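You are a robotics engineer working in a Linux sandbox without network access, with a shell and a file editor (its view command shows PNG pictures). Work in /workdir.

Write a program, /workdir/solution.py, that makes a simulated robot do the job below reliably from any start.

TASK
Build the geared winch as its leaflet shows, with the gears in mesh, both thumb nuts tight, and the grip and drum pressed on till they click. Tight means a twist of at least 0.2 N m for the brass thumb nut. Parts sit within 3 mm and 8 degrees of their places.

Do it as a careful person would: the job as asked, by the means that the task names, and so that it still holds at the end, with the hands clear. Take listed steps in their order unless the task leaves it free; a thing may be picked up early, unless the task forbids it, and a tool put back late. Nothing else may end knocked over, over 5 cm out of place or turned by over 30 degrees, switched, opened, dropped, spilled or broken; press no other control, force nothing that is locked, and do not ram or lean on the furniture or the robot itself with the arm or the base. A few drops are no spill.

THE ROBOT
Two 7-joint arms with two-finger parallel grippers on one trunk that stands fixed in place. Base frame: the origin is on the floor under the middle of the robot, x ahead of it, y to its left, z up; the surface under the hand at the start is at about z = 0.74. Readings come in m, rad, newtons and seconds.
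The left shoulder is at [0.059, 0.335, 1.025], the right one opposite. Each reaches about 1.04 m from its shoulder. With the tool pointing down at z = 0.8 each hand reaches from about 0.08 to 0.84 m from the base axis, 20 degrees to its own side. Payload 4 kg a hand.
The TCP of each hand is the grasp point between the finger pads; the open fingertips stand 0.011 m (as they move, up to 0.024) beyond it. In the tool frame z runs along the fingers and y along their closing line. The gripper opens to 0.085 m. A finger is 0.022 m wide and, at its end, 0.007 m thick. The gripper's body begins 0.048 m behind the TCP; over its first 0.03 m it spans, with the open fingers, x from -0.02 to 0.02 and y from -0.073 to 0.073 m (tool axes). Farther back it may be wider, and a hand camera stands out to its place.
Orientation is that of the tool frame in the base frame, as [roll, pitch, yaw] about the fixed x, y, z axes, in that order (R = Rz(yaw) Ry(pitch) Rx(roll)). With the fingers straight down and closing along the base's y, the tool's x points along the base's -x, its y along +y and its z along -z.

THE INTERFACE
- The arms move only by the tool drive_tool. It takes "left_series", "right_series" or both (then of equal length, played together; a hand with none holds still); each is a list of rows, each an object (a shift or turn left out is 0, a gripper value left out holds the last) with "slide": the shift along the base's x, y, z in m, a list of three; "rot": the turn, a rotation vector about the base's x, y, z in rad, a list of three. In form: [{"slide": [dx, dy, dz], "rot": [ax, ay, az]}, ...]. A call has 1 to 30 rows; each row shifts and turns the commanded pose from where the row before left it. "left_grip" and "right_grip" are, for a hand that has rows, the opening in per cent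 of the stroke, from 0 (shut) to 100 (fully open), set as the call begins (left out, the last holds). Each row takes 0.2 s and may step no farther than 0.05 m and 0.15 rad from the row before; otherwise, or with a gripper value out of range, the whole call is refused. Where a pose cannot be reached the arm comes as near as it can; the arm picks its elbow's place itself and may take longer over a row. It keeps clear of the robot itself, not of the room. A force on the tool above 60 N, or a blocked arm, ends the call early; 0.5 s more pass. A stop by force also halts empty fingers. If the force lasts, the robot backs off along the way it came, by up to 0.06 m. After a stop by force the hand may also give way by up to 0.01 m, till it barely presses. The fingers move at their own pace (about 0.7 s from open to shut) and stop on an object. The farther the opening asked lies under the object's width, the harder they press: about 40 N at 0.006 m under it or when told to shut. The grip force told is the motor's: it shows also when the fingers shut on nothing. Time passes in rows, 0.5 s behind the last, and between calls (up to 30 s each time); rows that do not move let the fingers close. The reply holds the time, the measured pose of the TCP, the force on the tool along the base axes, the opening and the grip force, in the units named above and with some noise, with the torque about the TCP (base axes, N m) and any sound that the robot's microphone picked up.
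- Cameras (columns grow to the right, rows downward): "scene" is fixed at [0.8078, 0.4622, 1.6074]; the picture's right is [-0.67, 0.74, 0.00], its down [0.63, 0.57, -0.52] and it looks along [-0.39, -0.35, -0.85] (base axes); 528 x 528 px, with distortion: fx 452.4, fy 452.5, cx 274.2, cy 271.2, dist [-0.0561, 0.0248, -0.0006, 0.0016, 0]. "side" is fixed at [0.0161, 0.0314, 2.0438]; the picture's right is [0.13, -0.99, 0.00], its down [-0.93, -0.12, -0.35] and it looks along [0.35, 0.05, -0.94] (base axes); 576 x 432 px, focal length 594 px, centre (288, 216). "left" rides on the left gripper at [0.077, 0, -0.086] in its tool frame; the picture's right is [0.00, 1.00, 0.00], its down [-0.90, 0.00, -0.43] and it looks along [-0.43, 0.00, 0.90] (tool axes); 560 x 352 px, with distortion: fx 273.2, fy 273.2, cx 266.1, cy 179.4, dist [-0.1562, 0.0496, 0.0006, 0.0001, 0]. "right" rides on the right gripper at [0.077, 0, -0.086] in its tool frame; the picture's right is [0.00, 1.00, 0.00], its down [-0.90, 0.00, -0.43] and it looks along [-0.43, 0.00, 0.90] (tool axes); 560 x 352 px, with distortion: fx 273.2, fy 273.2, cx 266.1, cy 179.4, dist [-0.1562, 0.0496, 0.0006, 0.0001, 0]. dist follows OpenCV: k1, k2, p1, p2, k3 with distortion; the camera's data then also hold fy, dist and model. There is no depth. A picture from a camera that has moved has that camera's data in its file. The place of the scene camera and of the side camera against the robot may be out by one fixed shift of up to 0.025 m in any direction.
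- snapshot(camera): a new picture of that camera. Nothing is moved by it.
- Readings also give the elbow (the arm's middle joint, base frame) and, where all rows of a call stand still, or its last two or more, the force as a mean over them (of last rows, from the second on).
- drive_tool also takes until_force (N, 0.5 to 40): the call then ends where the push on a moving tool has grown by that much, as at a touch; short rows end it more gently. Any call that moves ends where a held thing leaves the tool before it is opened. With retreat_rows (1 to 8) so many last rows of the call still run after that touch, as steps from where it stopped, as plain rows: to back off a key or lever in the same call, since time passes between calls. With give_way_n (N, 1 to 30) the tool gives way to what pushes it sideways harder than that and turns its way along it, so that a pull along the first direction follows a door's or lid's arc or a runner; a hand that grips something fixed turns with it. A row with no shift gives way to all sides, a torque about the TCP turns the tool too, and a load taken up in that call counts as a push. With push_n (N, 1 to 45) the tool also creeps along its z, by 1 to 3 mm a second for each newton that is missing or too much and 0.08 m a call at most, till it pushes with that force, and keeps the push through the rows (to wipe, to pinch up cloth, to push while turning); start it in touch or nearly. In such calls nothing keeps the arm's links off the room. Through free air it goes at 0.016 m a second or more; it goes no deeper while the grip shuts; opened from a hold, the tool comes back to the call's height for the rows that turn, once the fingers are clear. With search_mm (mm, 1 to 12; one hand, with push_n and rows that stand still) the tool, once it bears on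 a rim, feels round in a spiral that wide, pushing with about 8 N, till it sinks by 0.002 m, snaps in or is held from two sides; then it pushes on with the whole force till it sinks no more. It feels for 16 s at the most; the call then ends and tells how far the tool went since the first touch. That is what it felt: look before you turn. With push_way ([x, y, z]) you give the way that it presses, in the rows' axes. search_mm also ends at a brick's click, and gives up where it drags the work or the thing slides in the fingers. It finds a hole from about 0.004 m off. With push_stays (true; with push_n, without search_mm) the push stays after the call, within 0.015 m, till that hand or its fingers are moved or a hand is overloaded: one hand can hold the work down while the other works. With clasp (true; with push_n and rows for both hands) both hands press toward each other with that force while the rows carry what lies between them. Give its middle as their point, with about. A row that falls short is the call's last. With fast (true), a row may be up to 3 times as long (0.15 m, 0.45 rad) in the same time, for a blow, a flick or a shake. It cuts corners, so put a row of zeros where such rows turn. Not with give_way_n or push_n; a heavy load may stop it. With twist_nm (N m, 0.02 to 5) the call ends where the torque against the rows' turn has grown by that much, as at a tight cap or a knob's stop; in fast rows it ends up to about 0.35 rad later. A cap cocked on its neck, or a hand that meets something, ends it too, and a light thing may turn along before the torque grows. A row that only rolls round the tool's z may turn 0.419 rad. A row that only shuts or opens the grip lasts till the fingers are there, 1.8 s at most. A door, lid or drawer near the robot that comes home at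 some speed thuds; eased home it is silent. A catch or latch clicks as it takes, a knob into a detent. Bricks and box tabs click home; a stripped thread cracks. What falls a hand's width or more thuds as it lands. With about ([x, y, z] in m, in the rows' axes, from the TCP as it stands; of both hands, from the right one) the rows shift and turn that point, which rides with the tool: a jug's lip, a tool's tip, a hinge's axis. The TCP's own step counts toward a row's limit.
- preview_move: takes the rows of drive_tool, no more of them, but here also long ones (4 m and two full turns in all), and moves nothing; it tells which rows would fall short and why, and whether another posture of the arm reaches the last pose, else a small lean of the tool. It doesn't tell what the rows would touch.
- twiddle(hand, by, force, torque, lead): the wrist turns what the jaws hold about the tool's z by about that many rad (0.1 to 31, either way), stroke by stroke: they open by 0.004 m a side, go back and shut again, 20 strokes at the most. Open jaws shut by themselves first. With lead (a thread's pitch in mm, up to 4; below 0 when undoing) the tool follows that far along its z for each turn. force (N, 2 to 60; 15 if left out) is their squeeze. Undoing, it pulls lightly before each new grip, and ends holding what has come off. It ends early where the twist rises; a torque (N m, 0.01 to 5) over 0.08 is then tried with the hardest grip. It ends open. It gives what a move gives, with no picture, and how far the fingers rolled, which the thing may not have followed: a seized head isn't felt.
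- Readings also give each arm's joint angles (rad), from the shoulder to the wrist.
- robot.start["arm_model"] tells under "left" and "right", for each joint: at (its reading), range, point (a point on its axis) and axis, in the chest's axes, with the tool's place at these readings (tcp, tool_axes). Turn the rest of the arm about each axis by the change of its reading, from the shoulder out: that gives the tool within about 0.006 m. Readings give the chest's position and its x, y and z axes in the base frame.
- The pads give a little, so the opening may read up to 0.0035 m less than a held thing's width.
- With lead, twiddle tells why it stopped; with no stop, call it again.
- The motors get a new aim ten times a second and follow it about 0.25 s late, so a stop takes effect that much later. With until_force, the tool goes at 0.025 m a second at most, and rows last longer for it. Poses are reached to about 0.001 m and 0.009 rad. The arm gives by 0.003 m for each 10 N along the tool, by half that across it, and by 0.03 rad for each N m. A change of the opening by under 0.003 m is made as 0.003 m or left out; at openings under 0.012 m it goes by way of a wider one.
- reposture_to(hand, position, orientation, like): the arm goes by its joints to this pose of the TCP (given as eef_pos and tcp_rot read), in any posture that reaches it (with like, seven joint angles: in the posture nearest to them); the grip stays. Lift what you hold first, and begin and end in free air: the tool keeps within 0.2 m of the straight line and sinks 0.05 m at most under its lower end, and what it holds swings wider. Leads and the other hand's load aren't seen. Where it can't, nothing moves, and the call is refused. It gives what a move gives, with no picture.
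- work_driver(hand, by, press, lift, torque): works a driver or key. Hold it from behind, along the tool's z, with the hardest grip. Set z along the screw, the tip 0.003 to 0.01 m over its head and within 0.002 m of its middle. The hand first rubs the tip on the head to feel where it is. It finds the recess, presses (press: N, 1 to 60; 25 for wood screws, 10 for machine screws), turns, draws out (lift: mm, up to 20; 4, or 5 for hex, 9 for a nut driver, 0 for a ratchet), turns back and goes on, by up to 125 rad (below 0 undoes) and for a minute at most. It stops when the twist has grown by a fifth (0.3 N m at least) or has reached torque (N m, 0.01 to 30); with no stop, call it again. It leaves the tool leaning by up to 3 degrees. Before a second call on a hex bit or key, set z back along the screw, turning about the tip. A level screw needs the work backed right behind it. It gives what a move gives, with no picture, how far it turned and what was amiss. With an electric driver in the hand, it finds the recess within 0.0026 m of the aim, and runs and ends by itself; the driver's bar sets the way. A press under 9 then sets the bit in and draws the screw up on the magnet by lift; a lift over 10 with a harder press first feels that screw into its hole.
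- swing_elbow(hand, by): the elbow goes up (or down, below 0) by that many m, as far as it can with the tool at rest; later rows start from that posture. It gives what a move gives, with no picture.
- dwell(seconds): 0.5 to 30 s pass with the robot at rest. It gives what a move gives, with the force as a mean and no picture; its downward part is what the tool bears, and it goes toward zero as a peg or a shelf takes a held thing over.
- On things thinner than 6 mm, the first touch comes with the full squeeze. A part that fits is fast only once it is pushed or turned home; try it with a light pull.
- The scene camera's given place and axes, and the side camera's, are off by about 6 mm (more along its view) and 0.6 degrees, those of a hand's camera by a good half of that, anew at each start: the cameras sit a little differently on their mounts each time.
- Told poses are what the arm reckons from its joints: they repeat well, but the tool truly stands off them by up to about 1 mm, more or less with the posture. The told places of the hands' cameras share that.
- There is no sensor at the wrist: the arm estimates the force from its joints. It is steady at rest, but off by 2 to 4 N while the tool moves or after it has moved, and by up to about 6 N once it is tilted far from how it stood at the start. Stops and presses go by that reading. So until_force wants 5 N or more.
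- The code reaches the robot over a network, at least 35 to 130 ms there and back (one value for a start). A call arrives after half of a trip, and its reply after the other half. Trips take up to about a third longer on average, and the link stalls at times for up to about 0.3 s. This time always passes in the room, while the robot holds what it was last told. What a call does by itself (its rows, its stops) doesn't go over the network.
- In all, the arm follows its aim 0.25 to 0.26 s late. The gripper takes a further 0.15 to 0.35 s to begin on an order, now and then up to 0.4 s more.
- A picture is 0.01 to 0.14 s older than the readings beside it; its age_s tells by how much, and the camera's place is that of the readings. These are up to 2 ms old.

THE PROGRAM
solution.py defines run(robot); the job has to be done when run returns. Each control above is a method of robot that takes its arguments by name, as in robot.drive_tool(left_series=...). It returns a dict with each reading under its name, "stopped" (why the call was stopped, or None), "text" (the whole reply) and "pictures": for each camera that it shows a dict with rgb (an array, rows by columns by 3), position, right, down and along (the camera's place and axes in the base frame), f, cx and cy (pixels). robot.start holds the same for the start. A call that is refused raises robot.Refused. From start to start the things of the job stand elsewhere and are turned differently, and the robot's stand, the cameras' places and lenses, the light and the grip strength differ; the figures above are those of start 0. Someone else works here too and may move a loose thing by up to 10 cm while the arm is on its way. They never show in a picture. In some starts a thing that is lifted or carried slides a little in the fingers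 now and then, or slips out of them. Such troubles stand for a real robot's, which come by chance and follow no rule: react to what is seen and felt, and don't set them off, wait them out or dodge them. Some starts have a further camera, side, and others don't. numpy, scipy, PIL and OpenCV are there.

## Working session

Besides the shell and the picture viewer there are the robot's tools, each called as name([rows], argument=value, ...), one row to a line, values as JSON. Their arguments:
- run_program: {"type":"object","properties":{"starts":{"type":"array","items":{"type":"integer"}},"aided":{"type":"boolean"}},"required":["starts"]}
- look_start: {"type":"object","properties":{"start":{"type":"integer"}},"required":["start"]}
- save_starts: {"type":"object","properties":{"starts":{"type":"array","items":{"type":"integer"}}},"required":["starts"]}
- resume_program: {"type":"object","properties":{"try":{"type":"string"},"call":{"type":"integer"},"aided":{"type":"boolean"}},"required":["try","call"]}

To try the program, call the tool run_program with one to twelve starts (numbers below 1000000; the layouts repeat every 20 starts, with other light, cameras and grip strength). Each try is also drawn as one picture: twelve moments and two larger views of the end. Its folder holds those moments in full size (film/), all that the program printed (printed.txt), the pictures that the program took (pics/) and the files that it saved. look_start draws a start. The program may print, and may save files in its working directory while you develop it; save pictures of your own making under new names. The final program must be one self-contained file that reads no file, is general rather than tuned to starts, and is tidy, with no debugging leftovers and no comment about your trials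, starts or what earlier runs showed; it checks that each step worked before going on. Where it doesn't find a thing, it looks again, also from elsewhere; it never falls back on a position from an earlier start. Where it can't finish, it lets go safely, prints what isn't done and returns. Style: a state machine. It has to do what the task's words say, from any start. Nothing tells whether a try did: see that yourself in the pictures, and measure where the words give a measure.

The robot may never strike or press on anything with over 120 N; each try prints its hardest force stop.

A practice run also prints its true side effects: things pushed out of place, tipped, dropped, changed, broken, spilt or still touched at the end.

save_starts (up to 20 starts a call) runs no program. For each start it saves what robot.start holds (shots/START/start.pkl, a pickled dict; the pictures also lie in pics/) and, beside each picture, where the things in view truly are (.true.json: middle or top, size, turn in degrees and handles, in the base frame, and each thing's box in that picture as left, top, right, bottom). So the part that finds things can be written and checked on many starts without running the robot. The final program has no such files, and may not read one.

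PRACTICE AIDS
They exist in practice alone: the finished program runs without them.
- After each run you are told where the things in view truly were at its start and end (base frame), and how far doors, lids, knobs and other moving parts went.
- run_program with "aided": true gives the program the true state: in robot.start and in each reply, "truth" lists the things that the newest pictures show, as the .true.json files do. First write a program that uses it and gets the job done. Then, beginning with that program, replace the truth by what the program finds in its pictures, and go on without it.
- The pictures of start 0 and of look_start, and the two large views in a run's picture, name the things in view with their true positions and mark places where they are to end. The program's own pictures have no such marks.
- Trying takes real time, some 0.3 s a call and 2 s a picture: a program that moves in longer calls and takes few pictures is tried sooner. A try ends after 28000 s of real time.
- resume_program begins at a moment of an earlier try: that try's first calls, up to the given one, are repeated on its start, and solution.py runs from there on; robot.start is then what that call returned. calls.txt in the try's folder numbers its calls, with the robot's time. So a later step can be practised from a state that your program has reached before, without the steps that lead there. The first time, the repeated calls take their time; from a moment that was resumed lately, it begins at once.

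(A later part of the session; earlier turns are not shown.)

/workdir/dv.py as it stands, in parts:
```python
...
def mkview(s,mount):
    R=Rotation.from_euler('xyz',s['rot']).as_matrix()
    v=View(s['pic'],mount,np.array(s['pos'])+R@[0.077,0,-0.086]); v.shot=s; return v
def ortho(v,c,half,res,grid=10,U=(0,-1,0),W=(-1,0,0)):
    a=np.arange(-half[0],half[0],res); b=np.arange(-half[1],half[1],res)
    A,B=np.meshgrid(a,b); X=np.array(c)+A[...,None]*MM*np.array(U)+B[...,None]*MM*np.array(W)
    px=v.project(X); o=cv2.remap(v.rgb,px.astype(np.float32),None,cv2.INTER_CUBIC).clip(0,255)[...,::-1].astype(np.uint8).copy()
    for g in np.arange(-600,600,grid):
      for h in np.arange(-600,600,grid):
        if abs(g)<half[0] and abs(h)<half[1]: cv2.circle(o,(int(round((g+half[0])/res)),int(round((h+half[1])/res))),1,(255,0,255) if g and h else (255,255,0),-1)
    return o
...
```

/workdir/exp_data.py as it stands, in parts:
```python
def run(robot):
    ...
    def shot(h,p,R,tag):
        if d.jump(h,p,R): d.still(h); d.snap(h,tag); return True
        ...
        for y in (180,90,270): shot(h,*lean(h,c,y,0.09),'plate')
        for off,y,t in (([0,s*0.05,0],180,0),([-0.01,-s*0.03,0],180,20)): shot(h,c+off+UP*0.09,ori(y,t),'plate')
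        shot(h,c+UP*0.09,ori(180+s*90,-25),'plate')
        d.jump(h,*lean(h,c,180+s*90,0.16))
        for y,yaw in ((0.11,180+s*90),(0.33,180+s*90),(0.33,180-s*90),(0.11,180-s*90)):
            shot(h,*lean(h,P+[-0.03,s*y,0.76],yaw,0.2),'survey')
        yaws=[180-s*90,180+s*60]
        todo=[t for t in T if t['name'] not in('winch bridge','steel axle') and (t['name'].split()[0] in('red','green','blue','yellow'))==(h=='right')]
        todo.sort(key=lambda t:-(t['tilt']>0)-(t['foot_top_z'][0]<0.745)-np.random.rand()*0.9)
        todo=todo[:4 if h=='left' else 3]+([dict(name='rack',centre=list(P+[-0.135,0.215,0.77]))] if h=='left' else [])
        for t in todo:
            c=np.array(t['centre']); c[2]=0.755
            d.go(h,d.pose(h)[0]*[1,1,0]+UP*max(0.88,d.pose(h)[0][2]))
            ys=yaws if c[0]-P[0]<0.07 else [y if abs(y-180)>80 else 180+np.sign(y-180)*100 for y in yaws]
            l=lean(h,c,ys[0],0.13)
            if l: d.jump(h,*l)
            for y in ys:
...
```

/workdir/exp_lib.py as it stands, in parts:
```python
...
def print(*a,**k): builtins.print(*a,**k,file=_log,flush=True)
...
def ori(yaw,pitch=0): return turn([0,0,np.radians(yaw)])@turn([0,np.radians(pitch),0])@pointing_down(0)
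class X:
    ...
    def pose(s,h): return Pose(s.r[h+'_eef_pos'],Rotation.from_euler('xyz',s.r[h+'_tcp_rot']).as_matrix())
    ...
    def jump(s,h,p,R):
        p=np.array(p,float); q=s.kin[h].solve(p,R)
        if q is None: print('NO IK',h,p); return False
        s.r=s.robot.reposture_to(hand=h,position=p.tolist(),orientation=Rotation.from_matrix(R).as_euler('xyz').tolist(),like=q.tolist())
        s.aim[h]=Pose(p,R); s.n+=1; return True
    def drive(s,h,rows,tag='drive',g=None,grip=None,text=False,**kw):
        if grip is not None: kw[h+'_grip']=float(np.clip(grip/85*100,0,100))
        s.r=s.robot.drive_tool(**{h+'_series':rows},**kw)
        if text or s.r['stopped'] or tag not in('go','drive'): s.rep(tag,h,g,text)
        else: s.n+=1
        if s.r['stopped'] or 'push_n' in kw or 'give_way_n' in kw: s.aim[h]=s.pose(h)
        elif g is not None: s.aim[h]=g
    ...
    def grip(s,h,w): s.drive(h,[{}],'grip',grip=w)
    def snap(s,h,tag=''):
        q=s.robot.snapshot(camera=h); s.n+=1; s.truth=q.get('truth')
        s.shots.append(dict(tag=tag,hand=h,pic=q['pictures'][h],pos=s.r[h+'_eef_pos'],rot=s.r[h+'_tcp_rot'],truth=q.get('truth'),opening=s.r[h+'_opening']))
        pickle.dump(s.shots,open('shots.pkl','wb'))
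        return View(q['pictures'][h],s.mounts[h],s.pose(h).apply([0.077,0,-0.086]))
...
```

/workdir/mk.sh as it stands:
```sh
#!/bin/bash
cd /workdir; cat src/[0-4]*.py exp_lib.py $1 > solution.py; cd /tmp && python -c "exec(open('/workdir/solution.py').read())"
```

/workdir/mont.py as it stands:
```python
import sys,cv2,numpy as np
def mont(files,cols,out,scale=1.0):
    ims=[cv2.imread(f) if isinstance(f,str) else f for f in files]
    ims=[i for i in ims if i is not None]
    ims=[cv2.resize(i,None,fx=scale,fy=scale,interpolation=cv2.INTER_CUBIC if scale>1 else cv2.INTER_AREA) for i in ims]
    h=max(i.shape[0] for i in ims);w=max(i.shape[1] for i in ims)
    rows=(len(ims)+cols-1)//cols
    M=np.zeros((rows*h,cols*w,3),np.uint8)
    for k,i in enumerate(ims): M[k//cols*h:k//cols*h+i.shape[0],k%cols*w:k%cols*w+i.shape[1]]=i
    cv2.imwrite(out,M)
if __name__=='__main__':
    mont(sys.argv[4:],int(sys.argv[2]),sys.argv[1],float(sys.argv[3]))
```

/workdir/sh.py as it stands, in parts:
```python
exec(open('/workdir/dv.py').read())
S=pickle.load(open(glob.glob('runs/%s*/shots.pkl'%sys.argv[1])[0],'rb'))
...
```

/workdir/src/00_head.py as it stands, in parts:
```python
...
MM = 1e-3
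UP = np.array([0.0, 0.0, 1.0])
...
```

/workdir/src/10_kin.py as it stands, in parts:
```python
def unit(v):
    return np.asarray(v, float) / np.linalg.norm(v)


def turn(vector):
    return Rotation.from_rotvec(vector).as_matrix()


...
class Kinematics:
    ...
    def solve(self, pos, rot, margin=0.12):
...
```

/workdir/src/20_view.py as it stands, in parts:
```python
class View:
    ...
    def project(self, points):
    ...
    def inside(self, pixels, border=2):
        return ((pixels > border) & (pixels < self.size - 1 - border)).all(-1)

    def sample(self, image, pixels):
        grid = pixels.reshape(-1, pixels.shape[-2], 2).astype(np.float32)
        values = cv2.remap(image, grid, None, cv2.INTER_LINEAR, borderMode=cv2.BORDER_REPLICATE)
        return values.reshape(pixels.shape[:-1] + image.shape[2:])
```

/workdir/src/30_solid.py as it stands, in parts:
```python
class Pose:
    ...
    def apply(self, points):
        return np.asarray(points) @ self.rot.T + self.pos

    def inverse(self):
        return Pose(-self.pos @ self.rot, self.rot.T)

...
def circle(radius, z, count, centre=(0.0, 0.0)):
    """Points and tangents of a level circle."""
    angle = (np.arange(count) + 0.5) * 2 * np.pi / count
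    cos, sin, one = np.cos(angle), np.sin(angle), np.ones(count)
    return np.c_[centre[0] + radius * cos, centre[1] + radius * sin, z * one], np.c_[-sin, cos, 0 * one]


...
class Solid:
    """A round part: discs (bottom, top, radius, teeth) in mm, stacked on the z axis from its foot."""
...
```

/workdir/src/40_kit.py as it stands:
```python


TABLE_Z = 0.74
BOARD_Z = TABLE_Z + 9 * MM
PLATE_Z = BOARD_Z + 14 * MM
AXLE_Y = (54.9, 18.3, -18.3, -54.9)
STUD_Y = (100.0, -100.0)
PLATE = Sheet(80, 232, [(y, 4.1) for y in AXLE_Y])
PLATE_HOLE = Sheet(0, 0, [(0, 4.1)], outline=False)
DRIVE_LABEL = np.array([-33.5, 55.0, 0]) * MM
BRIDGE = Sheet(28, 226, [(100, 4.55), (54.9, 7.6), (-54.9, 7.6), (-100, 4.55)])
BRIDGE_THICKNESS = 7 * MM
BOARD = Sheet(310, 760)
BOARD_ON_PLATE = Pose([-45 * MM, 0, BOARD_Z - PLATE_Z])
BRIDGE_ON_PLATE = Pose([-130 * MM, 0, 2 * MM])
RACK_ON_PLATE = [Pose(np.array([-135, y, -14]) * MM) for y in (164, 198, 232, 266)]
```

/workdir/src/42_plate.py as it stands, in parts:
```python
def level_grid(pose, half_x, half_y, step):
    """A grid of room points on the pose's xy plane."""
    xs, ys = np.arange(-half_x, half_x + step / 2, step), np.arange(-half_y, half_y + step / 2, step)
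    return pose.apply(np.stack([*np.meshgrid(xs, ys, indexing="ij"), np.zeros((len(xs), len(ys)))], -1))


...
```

View /workdir/v/a.png

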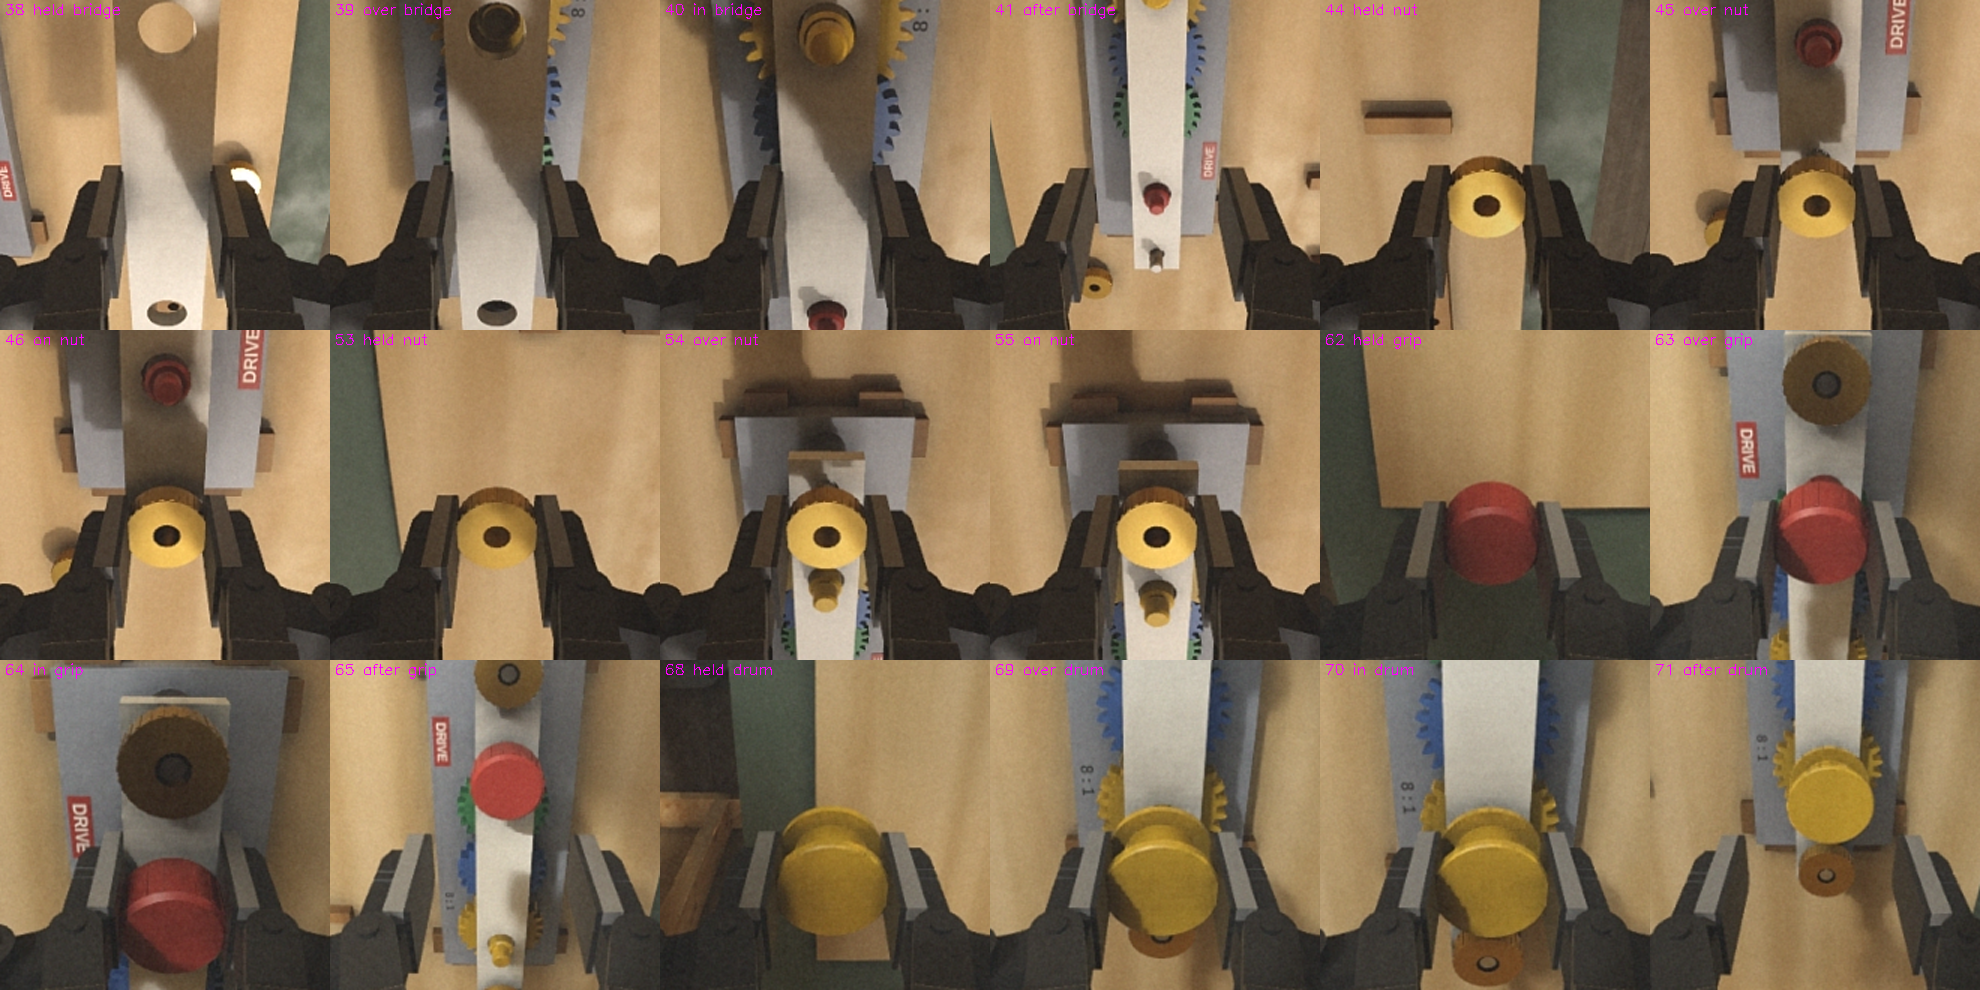

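```bash
cd /workdir
python - <<'E'
import pickle,glob
seen={}
for f in glob.glob('/workdir/runs/00[5-9]*/shots.pkl'):
    for q in pickle.load(open(f,'rb')):
        for t in q['truth'] or []:
            if t['name'].startswith(('winch l','winch p','winch base','yellow w')): seen[t['name'],f.split('/')[3]]=t
for k,t in sorted(seen.items()): print(k,{a:b for a,b in t.items() if a not in('name','box')})
E
python -c "import matplotlib; print(matplotlib.__version__)"; python -c "import sklearn"; ls runs/009_start0 runs/009_start0/film | head -30
```

```text
runs/009_start0:
calls.txt
film
film.png
log.txt
pics
printed.txt
shots.pkl
solution.py

runs/009_start0/film:
00_145s.png
01_172s.png
02_194s.png
03_241s.png
04_269s.png
05_315s.png
06_352s.png
07_412s.png
08_510s.png
09_682s.png
10_822s.png
11_979s.pngTraceback (most recent call last):
  File "<string>", line 1, in <module>
    import matplotlib; print(matplotlib.__version__)
    ^^^^^^^^^^^^^^^^^
ModuleNotFoundError: No module named 'matplotlib'
Traceback (most recent call last):
  File "<string>", line 1, in <module>
    import sklearn
ModuleNotFoundError: No module named 'sklearn'
```

View /workdir/runs/009_start0/film.png

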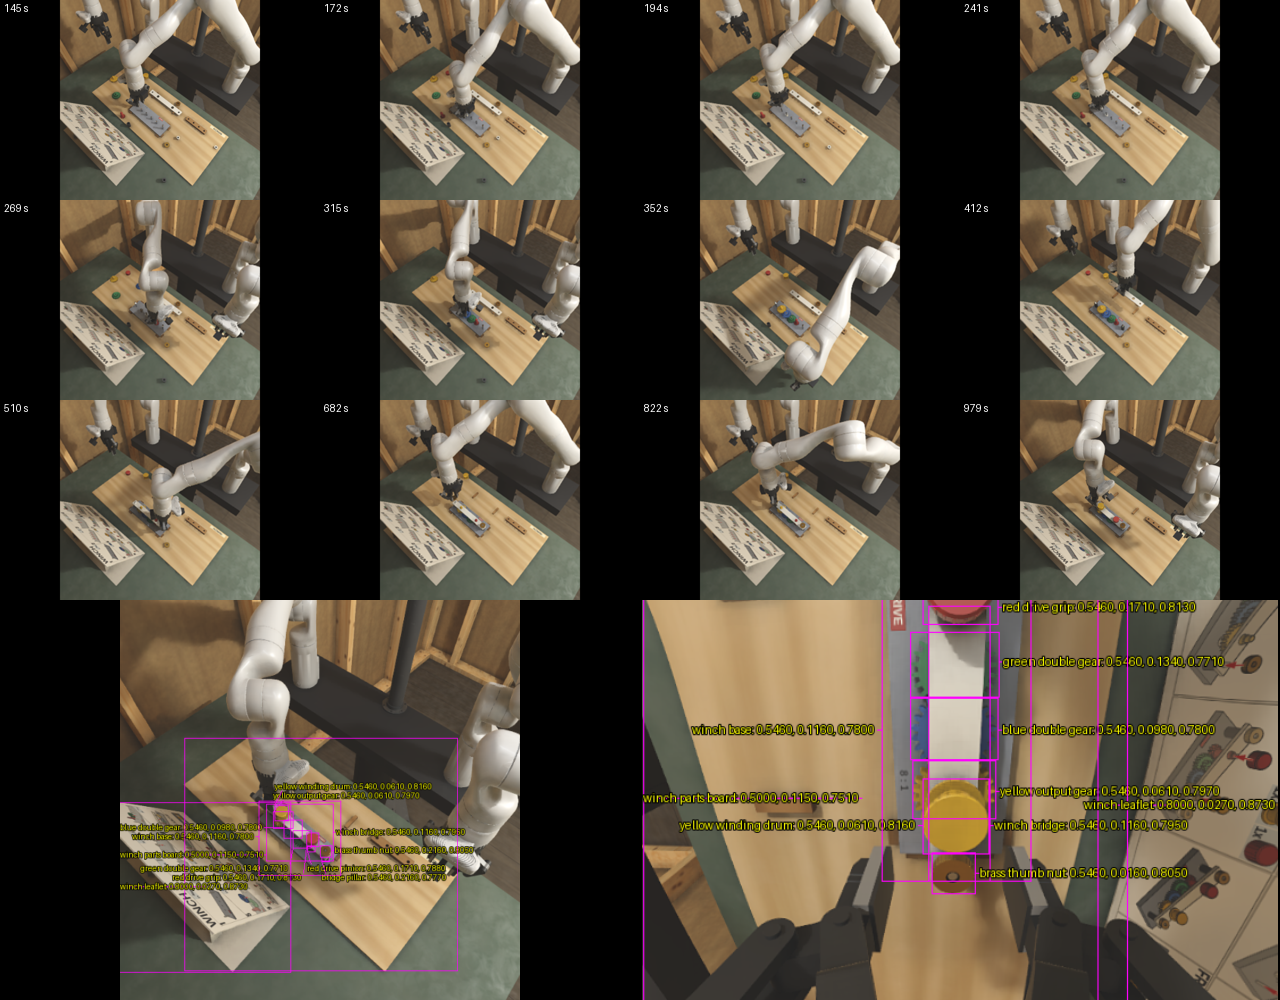

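```bash
cd /workdir && cat >> dv.py <<'E'
TT=pickle.load(open('/workdir/truth.pkl','rb')); CAL=pickle.load(open('/workdir/cal.pkl','rb'))
STARTS=[22,24,26,27,28,29,30,31,32,35,36,37]
def load(s):
    S=pickle.load(open(glob.glob('/workdir/runs/00[56]_start%d/shots.pkl'%s)[0],'rb'))
    V=[mkview(q,CAL[s,q['hand']][0]) for q in S]
    P=Pose((CAL[s,'left'][1]+CAL[s,'right'][1])/2*[1,1,0]+UP*PLATE_Z)
    return V,P
E
cat > t_col.py <<'E'
exec(open('/workdir/dv.py').read())
G2=Solid([(0,8,25.7,24),(8,17,13.9,12)],4.3)
SH={'short':Solid([(0,9,7.75,0)],4.3),'tall':Solid([(0,18,7.75,0)],4.3),'pinion':Solid([(0,8,13.9,12),(8,40,7,0),(40,50,5,0)]),'green':G2,'blue':G2,
'yellow':Solid([(0,8,25.7,24),(8,22,7,0),(22,32,5,0)]),'pillar':Solid([(0,29,8.75,0)],4.3),'nut':Solid([(0,13,12.75,0)],4.2),'grip':Solid([(0,16,14.8,0)])}
COL={'short':(255,255,255),'tall':(255,255,255),'pinion':(0,0,255),'grip':(0,0,255),'green':(0,255,0),'blue':(255,80,0),'yellow':(0,255,255),'pillar':(255,0,255),'nut':(0,128,255),'board':(140,170,200),'table':(100,130,60)}
pts={k:[] for k in COL}
for s in STARTS:
    V,P=load(s)
    for v in V:
        if v.shot['tag']!='survey' and not v.shot['tag'].startswith('close'): continue
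        B=P@BOARD_ON_PLATE
        g=level_grid(B,0.145,0.37,0.004).reshape(-1,3); r=g-P.pos
        g=g[~((abs(r[:,0])<0.05)&(abs(r[:,1])<0.13))&~((abs(r[:,0]+0.13)<0.02)&(r[:,1]>-0.12)&(r[:,1]<0.29))]
        px=v.project(g); ok=v.inside(px)&(px[:,1]<225)
        if ok.sum()<100: continue
        c=v.sample(v.smooth,px[ok]); L=np.log(c+3); f=np.c_[L[:,0]-L[:,1],L[:,2]-L[:,1],L.mean(1)]
        ref=np.median(f,0); ref[2]=np.percentile(f[:,2],70)
        if v.shot['tag']=='survey' and np.random.rand()<0.25: print(s,v.shot['hand'],ref,np.median(c,0))
        pts['board'].append((f-ref)[np.random.permutation(len(f))[:25]])
        def add(k,px,n):
            ok=v.inside(px)&(px[:,1]<225)
            if ok.sum()<3: return
            L=np.log(v.sample(v.smooth,px[ok])+3); f=np.c_[L[:,0]-L[:,1],L[:,2]-L[:,1],L.mean(1)]
            pts[k].append((f-ref)[np.random.permutation(len(f))[:n]])
        g=level_grid(Pose([B.pos[0],B.pos[1],TABLE_Z]),0.18,0.45,0.005).reshape(-1,3); r=g-B.pos
        add('table',v.project(g[(abs(r[:,0])>0.165)|(abs(r[:,1])>0.39)]),20)
        for t in v.shot['truth']:
            k=[k for k in SH if k in t['name']]
            if not k or t['tilt']>2: continue
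            sh=SH[k[0]]; p=np.array([*t['centre'][:2],t['foot_top_z'][0]])
            lo,hi,r,te=sh.discs[0]
            a=np.random.rand(40)*6.28; rr=np.random.uniform(6e-3,max(6e-3,r-(0.005 if te else 0.002)),40)
            add(k[0],v.project(p+np.c_[rr*np.cos(a),rr*np.sin(a),np.full(40,hi)]),10)
            if not te:
                e=unit((v.pos-p)*[1,1,0]); add(k[0],v.project(p+e*r+UP*np.random.uniform(0.3,0.7,(5,1))*hi),5)
im=np.zeros((700,1800,3),np.uint8)
for k in ['board','table']+list(SH):
    f=np.concatenate(pts[k]); print(k,len(f),np.percentile(f,[5,50,95],axis=0).T.round(2).tolist())
    for u,w,l in f:
        cv2.circle(im,(int(380+u*270),int(400-w*270)),1,COL[k],-1); cv2.circle(im,(int(1400+w*270),int(150-l*180)),1,COL[k],-1)
for x in np.arange(-1,1.6,0.5):
    cv2.putText(im,'%.1f'%x,(int(380+x*270),695),0,0.4,(255,255,255)); cv2.putText(im,'%.1f'%x,(0,int(400-x*270)),0,0.4,(255,255,255)); cv2.putText(im,'%.1f'%x,(int(1400+x*270),695),0,0.4,(255,255,255)); cv2.putText(im,'%.1f'%(x*2-2),(950,int(150-(x*2-2)*180)),0,0.4,(255,255,255))
cv2.imwrite('v/a.png',im)
E
python t_col.py
```

```text
22 right [ 0.118 -0.287  4.947] [156.813 138.756 102.734]
22 right [ 0.125 -0.303  4.908] [152.049 133.346  97.477]
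24 right [ 0.185 -0.307  5.04 ] [183.711 151.555 110.864]
26 left [ 0.137 -0.259  5.253] [217.387 189.447 145.918]
26 left [ 0.138 -0.27   5.232] [213.467 185.668 141.21 ]
26 right [ 0.129 -0.244  5.237] [211.605 184.505 143.906]
27 right [ 0.231 -0.334  4.827] [145.297 114.017  79.905]
28 right [ 0.171 -0.317  5.027] [174.227 146.763 104.064]
29 left [ 0.145 -0.289  5.139] [194.336 167.29  124.09 ]
30 right [ 0.191 -0.301  4.947] [164.115 134.645  97.916]
30 right [ 0.197 -0.321  4.964] [169.108 137.505  98.257]
31 left [ 0.124 -0.271  5.153] [194.252 170.973 129.474]
31 left [ 0.108 -0.27   5.402] [252.315 224.509 170.403]
31 left [ 0.109 -0.256  5.288] [221.967 198.209 151.919]
31 right [ 0.164 -0.256  5.108] [180.057 152.533 116.182]
32 left [ 0.15  -0.25   4.986] [166.213 142.225 109.573]
32 left [ 0.155 -0.263  5.105] [189.482 161.096 122.446]
32 right [ 0.203 -0.31   4.712] [127.929 102.935  74.286]
35 left [ 0.167 -0.282  5.063] [182.341 153.317 115.225]
35 left [ 0.163 -0.264  5.138] [196.924 166.451 126.924]
35 right [ 0.097 -0.24   4.891] [140.96  128.221  99.304]
37 left [ 0.153 -0.313  4.956] [164.557 140.215 101.421]
37 right [ 0.136 -0.293  4.833] [142.684 123.595  91.038]
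37 right [ 0.158 -0.303  4.813] [142.247 121.258  88.927]
board 7200 [[-0.04, -0.0, 0.05], [-0.06, 0.0, 0.06], [-0.5, -0.04, 0.08]]
table 5760 [[-0.28, -0.24, -0.14], [0.09, 0.17, 0.21], [-0.95, -0.55, -0.3]]
short 1020 [[-0.15, -0.13, 0.0], [0.02, 0.23, 0.26], [-0.83, 0.2, 0.36]]
tall 895 [[-0.14, -0.11, 0.03], [-0.02, 0.22, 0.25], [-0.78, 0.22, 0.37]]
pinion 370 [[0.28, 0.52, 0.65], [0.08, 0.18, 0.25], [-1.15, -0.69, -0.43]]
green 357 [[-0.72, -0.6, -0.43], [-0.08, -0.02, 0.09], [-1.15, -0.62, -0.35]]
blue 484 [[-0.47, -0.37, -0.28], [0.51, 0.63, 0.73], [-1.14, -0.55, -0.17]]
yellow 330 [[0.01, 0.08, 0.14], [-0.68, -0.45, -0.25], [-0.82, -0.49, -0.14]]
pillar 1691 [[-0.15, -0.11, 0.0], [0.08, 0.26, 0.31], [-1.26, -0.94, -0.57]]
nut 1861 [[-0.05, 0.12, 0.22], [-0.43, -0.31, -0.1], [-1.03, -0.69, 0.07]]
grip 668 [[0.23, 0.51, 0.69], [0.09, 0.18, 0.26], [-1.12, -0.6, -0.32]]
```

View /workdir/v/a.png

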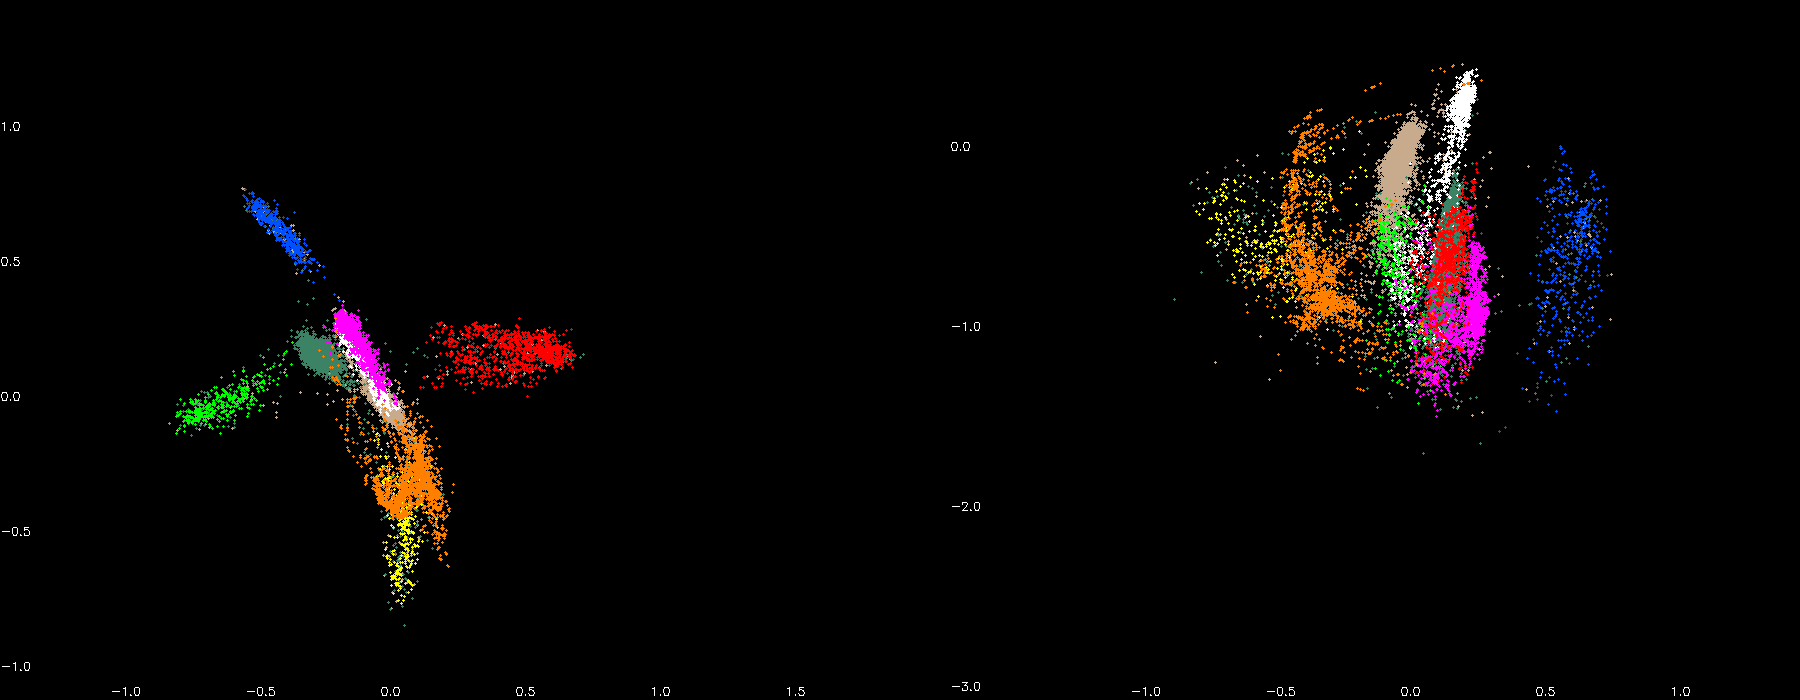

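```bash
cd /workdir && cat > exp4.py <<'E'
def run(robot):
    x=X(robot,MOUNTS)
    c=np.array([0.45,0.05,0.9])
    x.jump('left',c,ori(180))
    for lean in (60,50,70):
        R=turn([np.radians(lean),0,0])@ori(90)
        p=c+UP*0.05-R[:,2]*0.16
        if x.kin['right'].solve(p,R) is not None: break
    print(lean); x.jump('right',p,R); x.drive('right',[{}])
    for yaw,w in ((180,30),(90,30),(90,8),(90,55),(270,30)):
        x.jump('left',c,ori(yaw)); x.grip('left',w); x.snap('right','%d %d'%(yaw,w)); x.shots[-1]['other']=(x.pose('left').pos,x.pose('left').rot)
    pickle.dump(x.shots,open('shots.pkl','wb'))
E
./mk.sh exp4.py
```

```text
(no output)
```

run_program(starts=[0], aided=true)

```text
start 0: the program ran to its end; ended at 47 s after 18 calls; force stops 0; side effects: none; picture: runs/010_start0/film.png
truly, at the start (base frame, m): steel axle middle [0.41, 0.381, 0.768], turned -90.0 degrees; steel axle middle [0.41, 0.347, 0.768], turned -90.0 degrees; steel axle middle [0.41, 0.313, 0.768], turned -90.0 degrees; steel axle middle [0.41, 0.279, 0.768], turned -90.0 degrees; short spacer middle [0.439, 0.475, 0.753], turned 92.0 degrees; tall spacer middle [0.529, 0.305, 0.758], turned -94.0 degrees; red drive pinion middle [0.635, 0.001, 0.774], turned 75.0 degrees; green double gear middle [0.571, -0.133, 0.757], turned 103.0 degrees; blue double gear middle [0.428, -0.079, 0.757], turned -61.0 degrees; yellow output gear middle [0.501, -0.24, 0.765], turned -114.0 degrees; bridge pillar middle [0.724, 0.387, 0.754], turned 171.0 degrees; bridge pillar middle [0.648, 0.068, 0.763], turned 56.0 degrees; winch bridge middle [0.415, 0.115, 0.761], turned -90.0 degrees; brass thumb nut middle [0.372, 0.175, 0.755], turned 160.0 degrees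; brass thumb nut middle [0.593, 0.287, 0.755], turned -178.0 degrees; red drive grip middle [0.409, -0.21, 0.757], turned 78.0 degrees
truly, at the end (base frame, m): steel axle middle [0.41, 0.381, 0.768], turned -90.0 degrees; steel axle middle [0.41, 0.347, 0.768], turned -90.0 degrees; steel axle middle [0.41, 0.313, 0.768], turned -90.0 degrees; steel axle middle [0.41, 0.279, 0.768], turned -90.0 degrees; short spacer middle [0.439, 0.475, 0.753], turned 92.0 degrees; tall spacer middle [0.529, 0.305, 0.758], turned -94.0 degrees; red drive pinion middle [0.635, 0.001, 0.774], turned 75.0 degrees; green double gear middle [0.571, -0.133, 0.757], turned 103.0 degrees; blue double gear middle [0.428, -0.079, 0.757], turned -61.0 degrees; yellow output gear middle [0.501, -0.24, 0.765], turned -114.0 degrees; bridge pillar middle [0.724, 0.387, 0.754], turned 171.0 degrees; bridge pillar middle [0.648, 0.068, 0.763], turned 56.0 degrees; winch bridge middle [0.415, 0.115, 0.761], turned -90.0 degrees; brass thumb nut middle [0.372, 0.175, 0.755], turned 160.0 degrees; brass thumb nut middle [0.593, 0.287, 0.755], turned -178.0 degrees; red drive grip middle [0.409, -0.21, 0.757], turned 78.0 degrees
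```

```bash
cd /workdir && cat runs/010_start0/log.txt | head -1; cat > t_h.py <<'E'
exec(open('/workdir/dv.py').read())
S=pickle.load(open('runs/010_start0/shots.pkl','rb')); M=pickle.load(open('mount4.pkl','rb'))
ims=[]
for i,q in enumerate(S[:4]):
    v=mkview(q,M['right','tcp']); T=Pose(*q['other']); print(q['tag'],T.inverse().apply(v.pos)*1e3)
    e=T.inverse().apply(v.pos)
    if i==0: U=T.rot[:,1]; c=T.apply([0.011*np.sign(e[0]),0,-0.04]) if abs(e[0])>abs(e[1]) else T.apply([0,0,-0.04])
    if abs(e[0])>abs(e[1]): U=T.rot[:,1]; c=T.apply([0.011*np.sign(e[0]),0,-0.04])
    else: U=T.rot[:,0]; c=T.apply([0,0.022*np.sign(e[1]),-0.04])
    v.rgb=255*(v.rgb/255)**0.6
    ims.append(ortho(v,c,(125,90),0.3,10,U,T.rot[:,2]))
mont(ims,2,'v/a.png')
E
python t_h.py
```

```text
60
180 30 [   2.594  254.082 -104.541]
90 30 [ 253.934   -2.412 -104.376]
90 8 [ 253.834   -2.412 -104.376]
90 55 [ 253.834   -2.412 -104.276]
```

View /workdir/v/a.png

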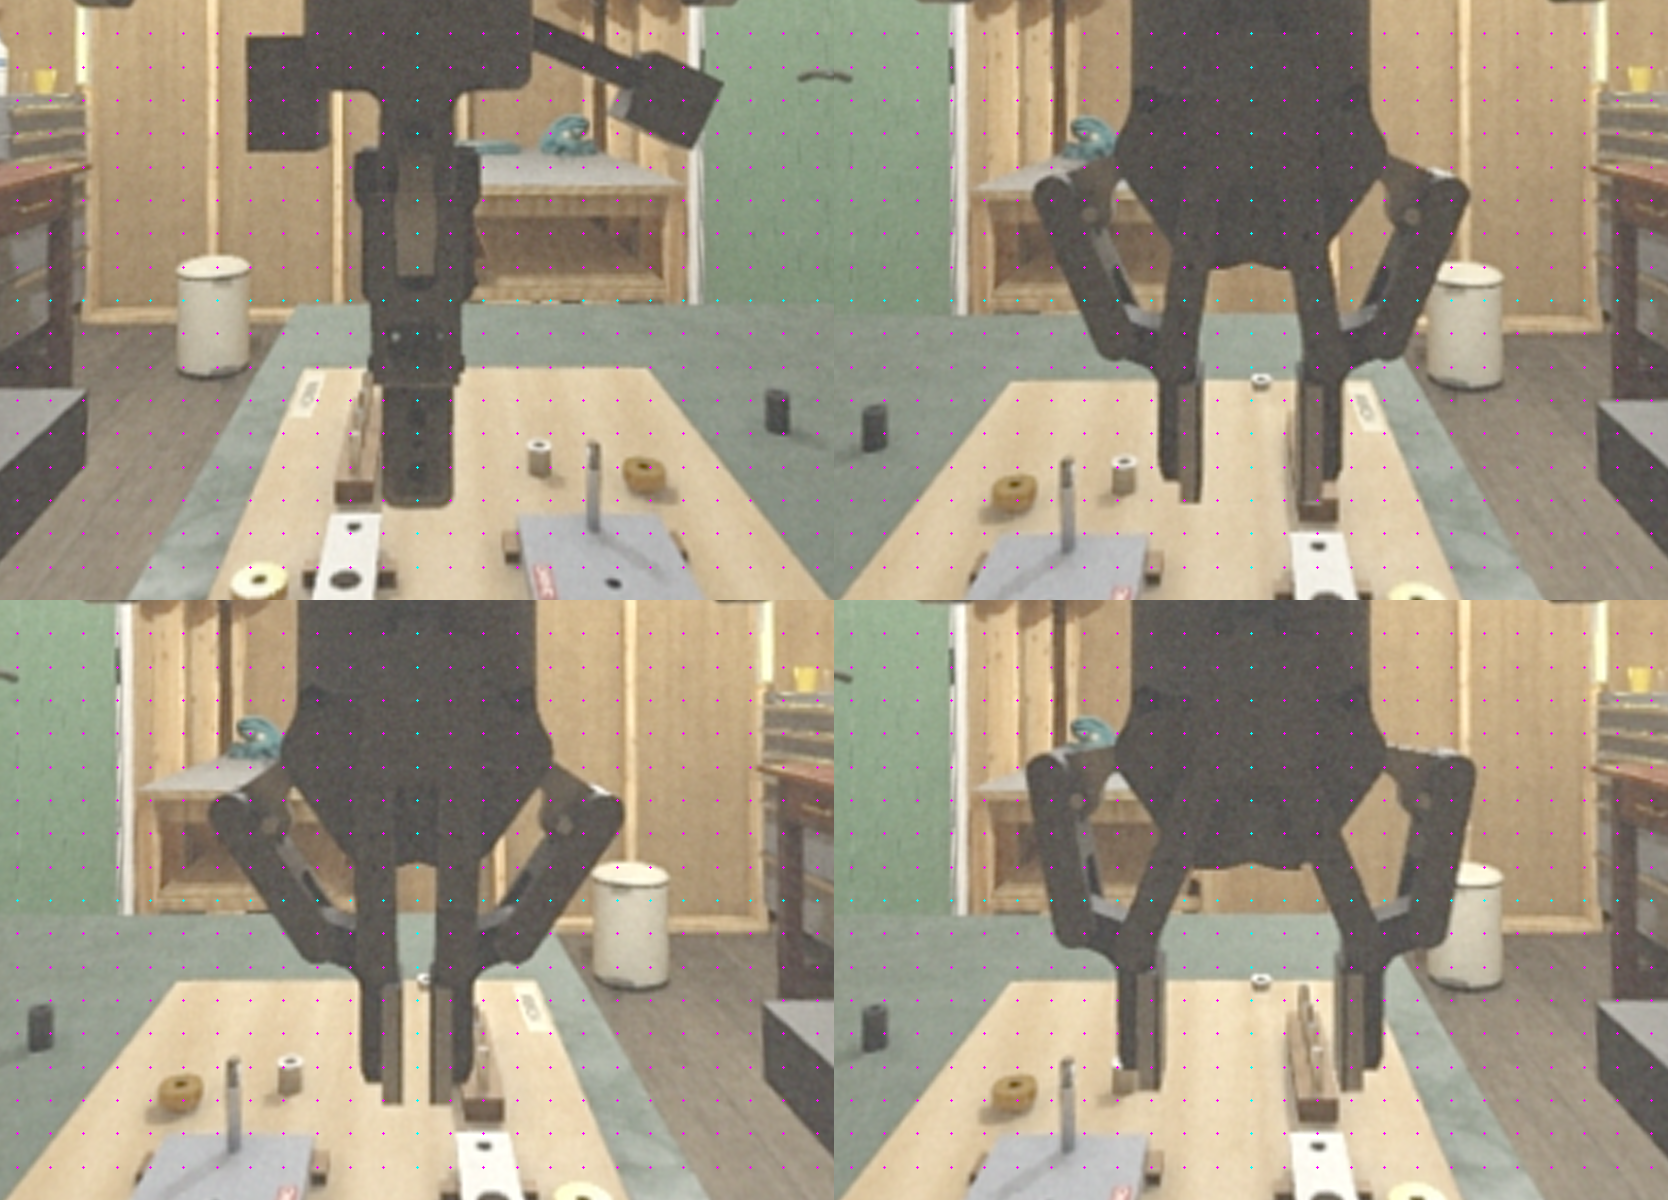

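```bash
cd /workdir
python - <<'E'
import pickle,numpy as np
T=pickle.load(open('/workdir/truth.pkl','rb'))
for s in range(20):
    b=np.array([t for t in T[s] if t['name']=='winch bridge'][0]['centre'][:2])+[0.13,0]
    L=[t for t in T[s] if t['name'] not in('winch bridge','steel axle')]
    p=np.array([t['centre'][:2] for t in L])-b; r=np.array([sorted(t['size'])[1]/2 for t in L])
    D=np.linalg.norm(p[:,None]-p,axis=-1)-r[:,None]-r+np.eye(len(p))
    box=lambda c,h:(np.linalg.norm(np.maximum(abs(p-c)-h,0),axis=1)-r)
    f=lambda d:'%s %d'%(L[d.argmin()]['name'].split()[-1],d.min()*1e3)
    print(s,len(L),'pair %d'%(D.min()*1e3),'| plate',f(box([0,0],[.04,.116])),'| bridge',f(box([-.13,0],[.014,.113])),'| rack',f(box([-.135,.215],[.014,.065])),'| x',(p[:,0].min()*1e3).round(),(p[:,0].max()*1e3).round(),'y',(p[:,1].min()*1e3).round(),(p[:,1].max()*1e3).round())
E
```

```text
0 11 pair 45 | plate pinion 36 | bridge nut 16 | rack spacer 73 | x -173.0 179.0 y -355.0 360.0
1 11 pair 45 | plate gear 30 | bridge gear 26 | rack spacer 65 | x -213.0 125.0 y -346.0 358.0
2 11 pair 42 | plate nut 51 | bridge spacer 26 | rack spacer 57 | x -215.0 106.0 y -323.0 355.0
3 11 pair 24 | plate pillar 26 | bridge spacer 60 | rack nut 45 | x -212.0 103.0 y -343.0 392.0
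4 11 pair 55 | plate pinion 31 | bridge grip 20 | rack spacer 36 | x -222.0 142.0 y -325.0 392.0
5 11 pair 64 | plate nut 21 | bridge nut 29 | rack spacer 21 | x -170.0 121.0 y -328.0 351.0
6 11 pair 43 | plate nut 56 | bridge spacer 16 | rack nut 108 | x -206.0 105.0 y -335.0 391.0
7 11 pair 33 | plate nut 17 | bridge grip 33 | rack spacer 23 | x -206.0 105.0 y -303.0 397.0
8 11 pair 32 | plate pinion 39 | bridge gear 55 | rack spacer 26 | x -216.0 113.0 y -317.0 394.0
9 11 pair 44 | plate grip 23 | bridge grip 22 | rack nut 48 | x -210.0 79.0 y -295.0 396.0
10 11 pair 27 | plate pinion 34 | bridge spacer 26 | rack spacer 44 | x -178.0 129.0 y -354.0 394.0
11 11 pair 36 | plate pinion 24 | bridge gear 49 | rack spacer 11 | x -219.0 165.0 y -283.0 393.0
12 11 pair 32 | plate pillar 23 | bridge grip 25 | rack nut 35 | x -216.0 127.0 y -302.0 395.0
13 11 pair 25 | plate pillar 23 | bridge spacer 27 | rack spacer 36 | x -196.0 102.0 y -309.0 377.0
14 11 pair 66 | plate gear 14 | bridge grip 48 | rack nut 35 | x -197.0 117.0 y -353.0 386.0
15 11 pair 49 | plate pinion 23 | bridge gear 39 | rack spacer 13 | x -209.0 161.0 y -326.0 388.0
16 11 pair 37 | plate nut 31 | bridge spacer 26 | rack nut 45 | x -214.0 131.0 y -315.0 276.0
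17 11 pair 31 | plate gear 37 | bridge grip 50 | rack spacer 13 | x -209.0 85.0 y -334.0 316.0
18 11 pair 33 | plate grip 28 | bridge grip 17 | rack spacer 21 | x -171.0 93.0 y -353.0 341.0
19 11 pair 27 | plate gear 35 | bridge gear 19 | rack grip 29 | x -189.0 105.0 y -179.0 352.0
```

```bash
cd /workdir && cat > src/44_colour.py <<'E'


def ramp(value, start, end):
    return np.clip((value - start) / (end - start), 0, 1)


def chroma(rgb):
    """Logarithms of red over green, blue over green and brightness."""
    logs = np.log(rgb + 3)
    return np.stack([logs[..., 0] - logs[..., 1], logs[..., 2] - logs[..., 1], logs.mean(-1)], -1)


def board_chroma(view, plate):
    """The colour of the parts board in this picture, or None where too little of it shows."""
    grid = level_grid(plate @ BOARD_ON_PLATE, 145 * MM, 370 * MM, 5 * MM).reshape(-1, 3)
    grid = grid[(abs(plate.inverse().apply(grid)[:, :2]) > [50 * MM, 130 * MM]).any(1)]
    pixels = view.project(grid)
    pixels = pixels[view.inside(pixels) & (pixels[:, 1] < FINGER_ROW)]
    if len(pixels) < 100:
        return None
    seen = chroma(view.sample(view.smooth, pixels))
    return np.array([*np.median(seen[:, :2], 0), np.percentile(seen[:, 2], 70)])


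def tints(view, board):
    """For each colour of the kit, how like it each pixel is (0 to 1), with the board as the colour chart."""
    red, blue, light = np.moveaxis(chroma(cv2.GaussianBlur(view.rgb, (0, 0), 0.9)) - board, -1, 0).astype(np.float32)
    not_green = ramp(red + blue, -0.02, 0.07)
    grey = ramp(blue, 0.07, 0.17) * ramp(blue, 0.45, 0.35) * ramp(red, 0.05, -0.03) * not_green
    warm = ramp(red, -0.3, -0.15)
    return {
        "red": ramp(red, 0.1, 0.25) * ramp(blue, -0.08, 0.02),
        "green": ramp(red + blue, -0.2, -0.4) * ramp(red, -0.25, -0.38),
        "blue": ramp(blue, 0.37, 0.48),
        "yellow": ramp(blue, -0.17, -0.33) * warm,
        "brass": np.maximum(ramp(blue, -0.08, -0.25) * warm, ramp(light, 0.12, 0.25)),
        "white": grey * ramp(light, -0.6, -0.25),
        "black": np.maximum(grey * ramp(light, -0.35, -0.6),
                            ramp(light, -0.85, -1.1) * ramp(blue, -0.08, 0.02) * ramp(red, 0.12, 0.04) * not_green),
    }
E
echo "FINGER_ROW = 225" >> src/40_kit.py
cat > t_tint.py <<'E'
exec(open('/workdir/dv.py').read())
ims=[]
COL={'white':(255,255,255),'red':(0,0,255),'green':(0,255,0),'blue':(255,80,0),'yellow':(0,255,255),'black':(255,0,255),'brass':(0,70,130)}
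for s,k in ((24,1),(27,0),(32,1),(31,1),(37,5),(35,1),(29,0),(32,6)):
    V,P=load(s); v=[v for v in V if v.shot['tag']=='survey'][k]
    T=tints(v,board_chroma(v,P)); o=sum(T[c][...,None]*np.array(COL[c]) for c in COL).clip(0,255).astype(np.uint8)
    ims+=[v.rgb[:270,60:500,::-1].astype(np.uint8),o[:270,60:500]]
mont(ims,4,'v/a.png')
E
python t_tint.py
```

```text
(no output)
```

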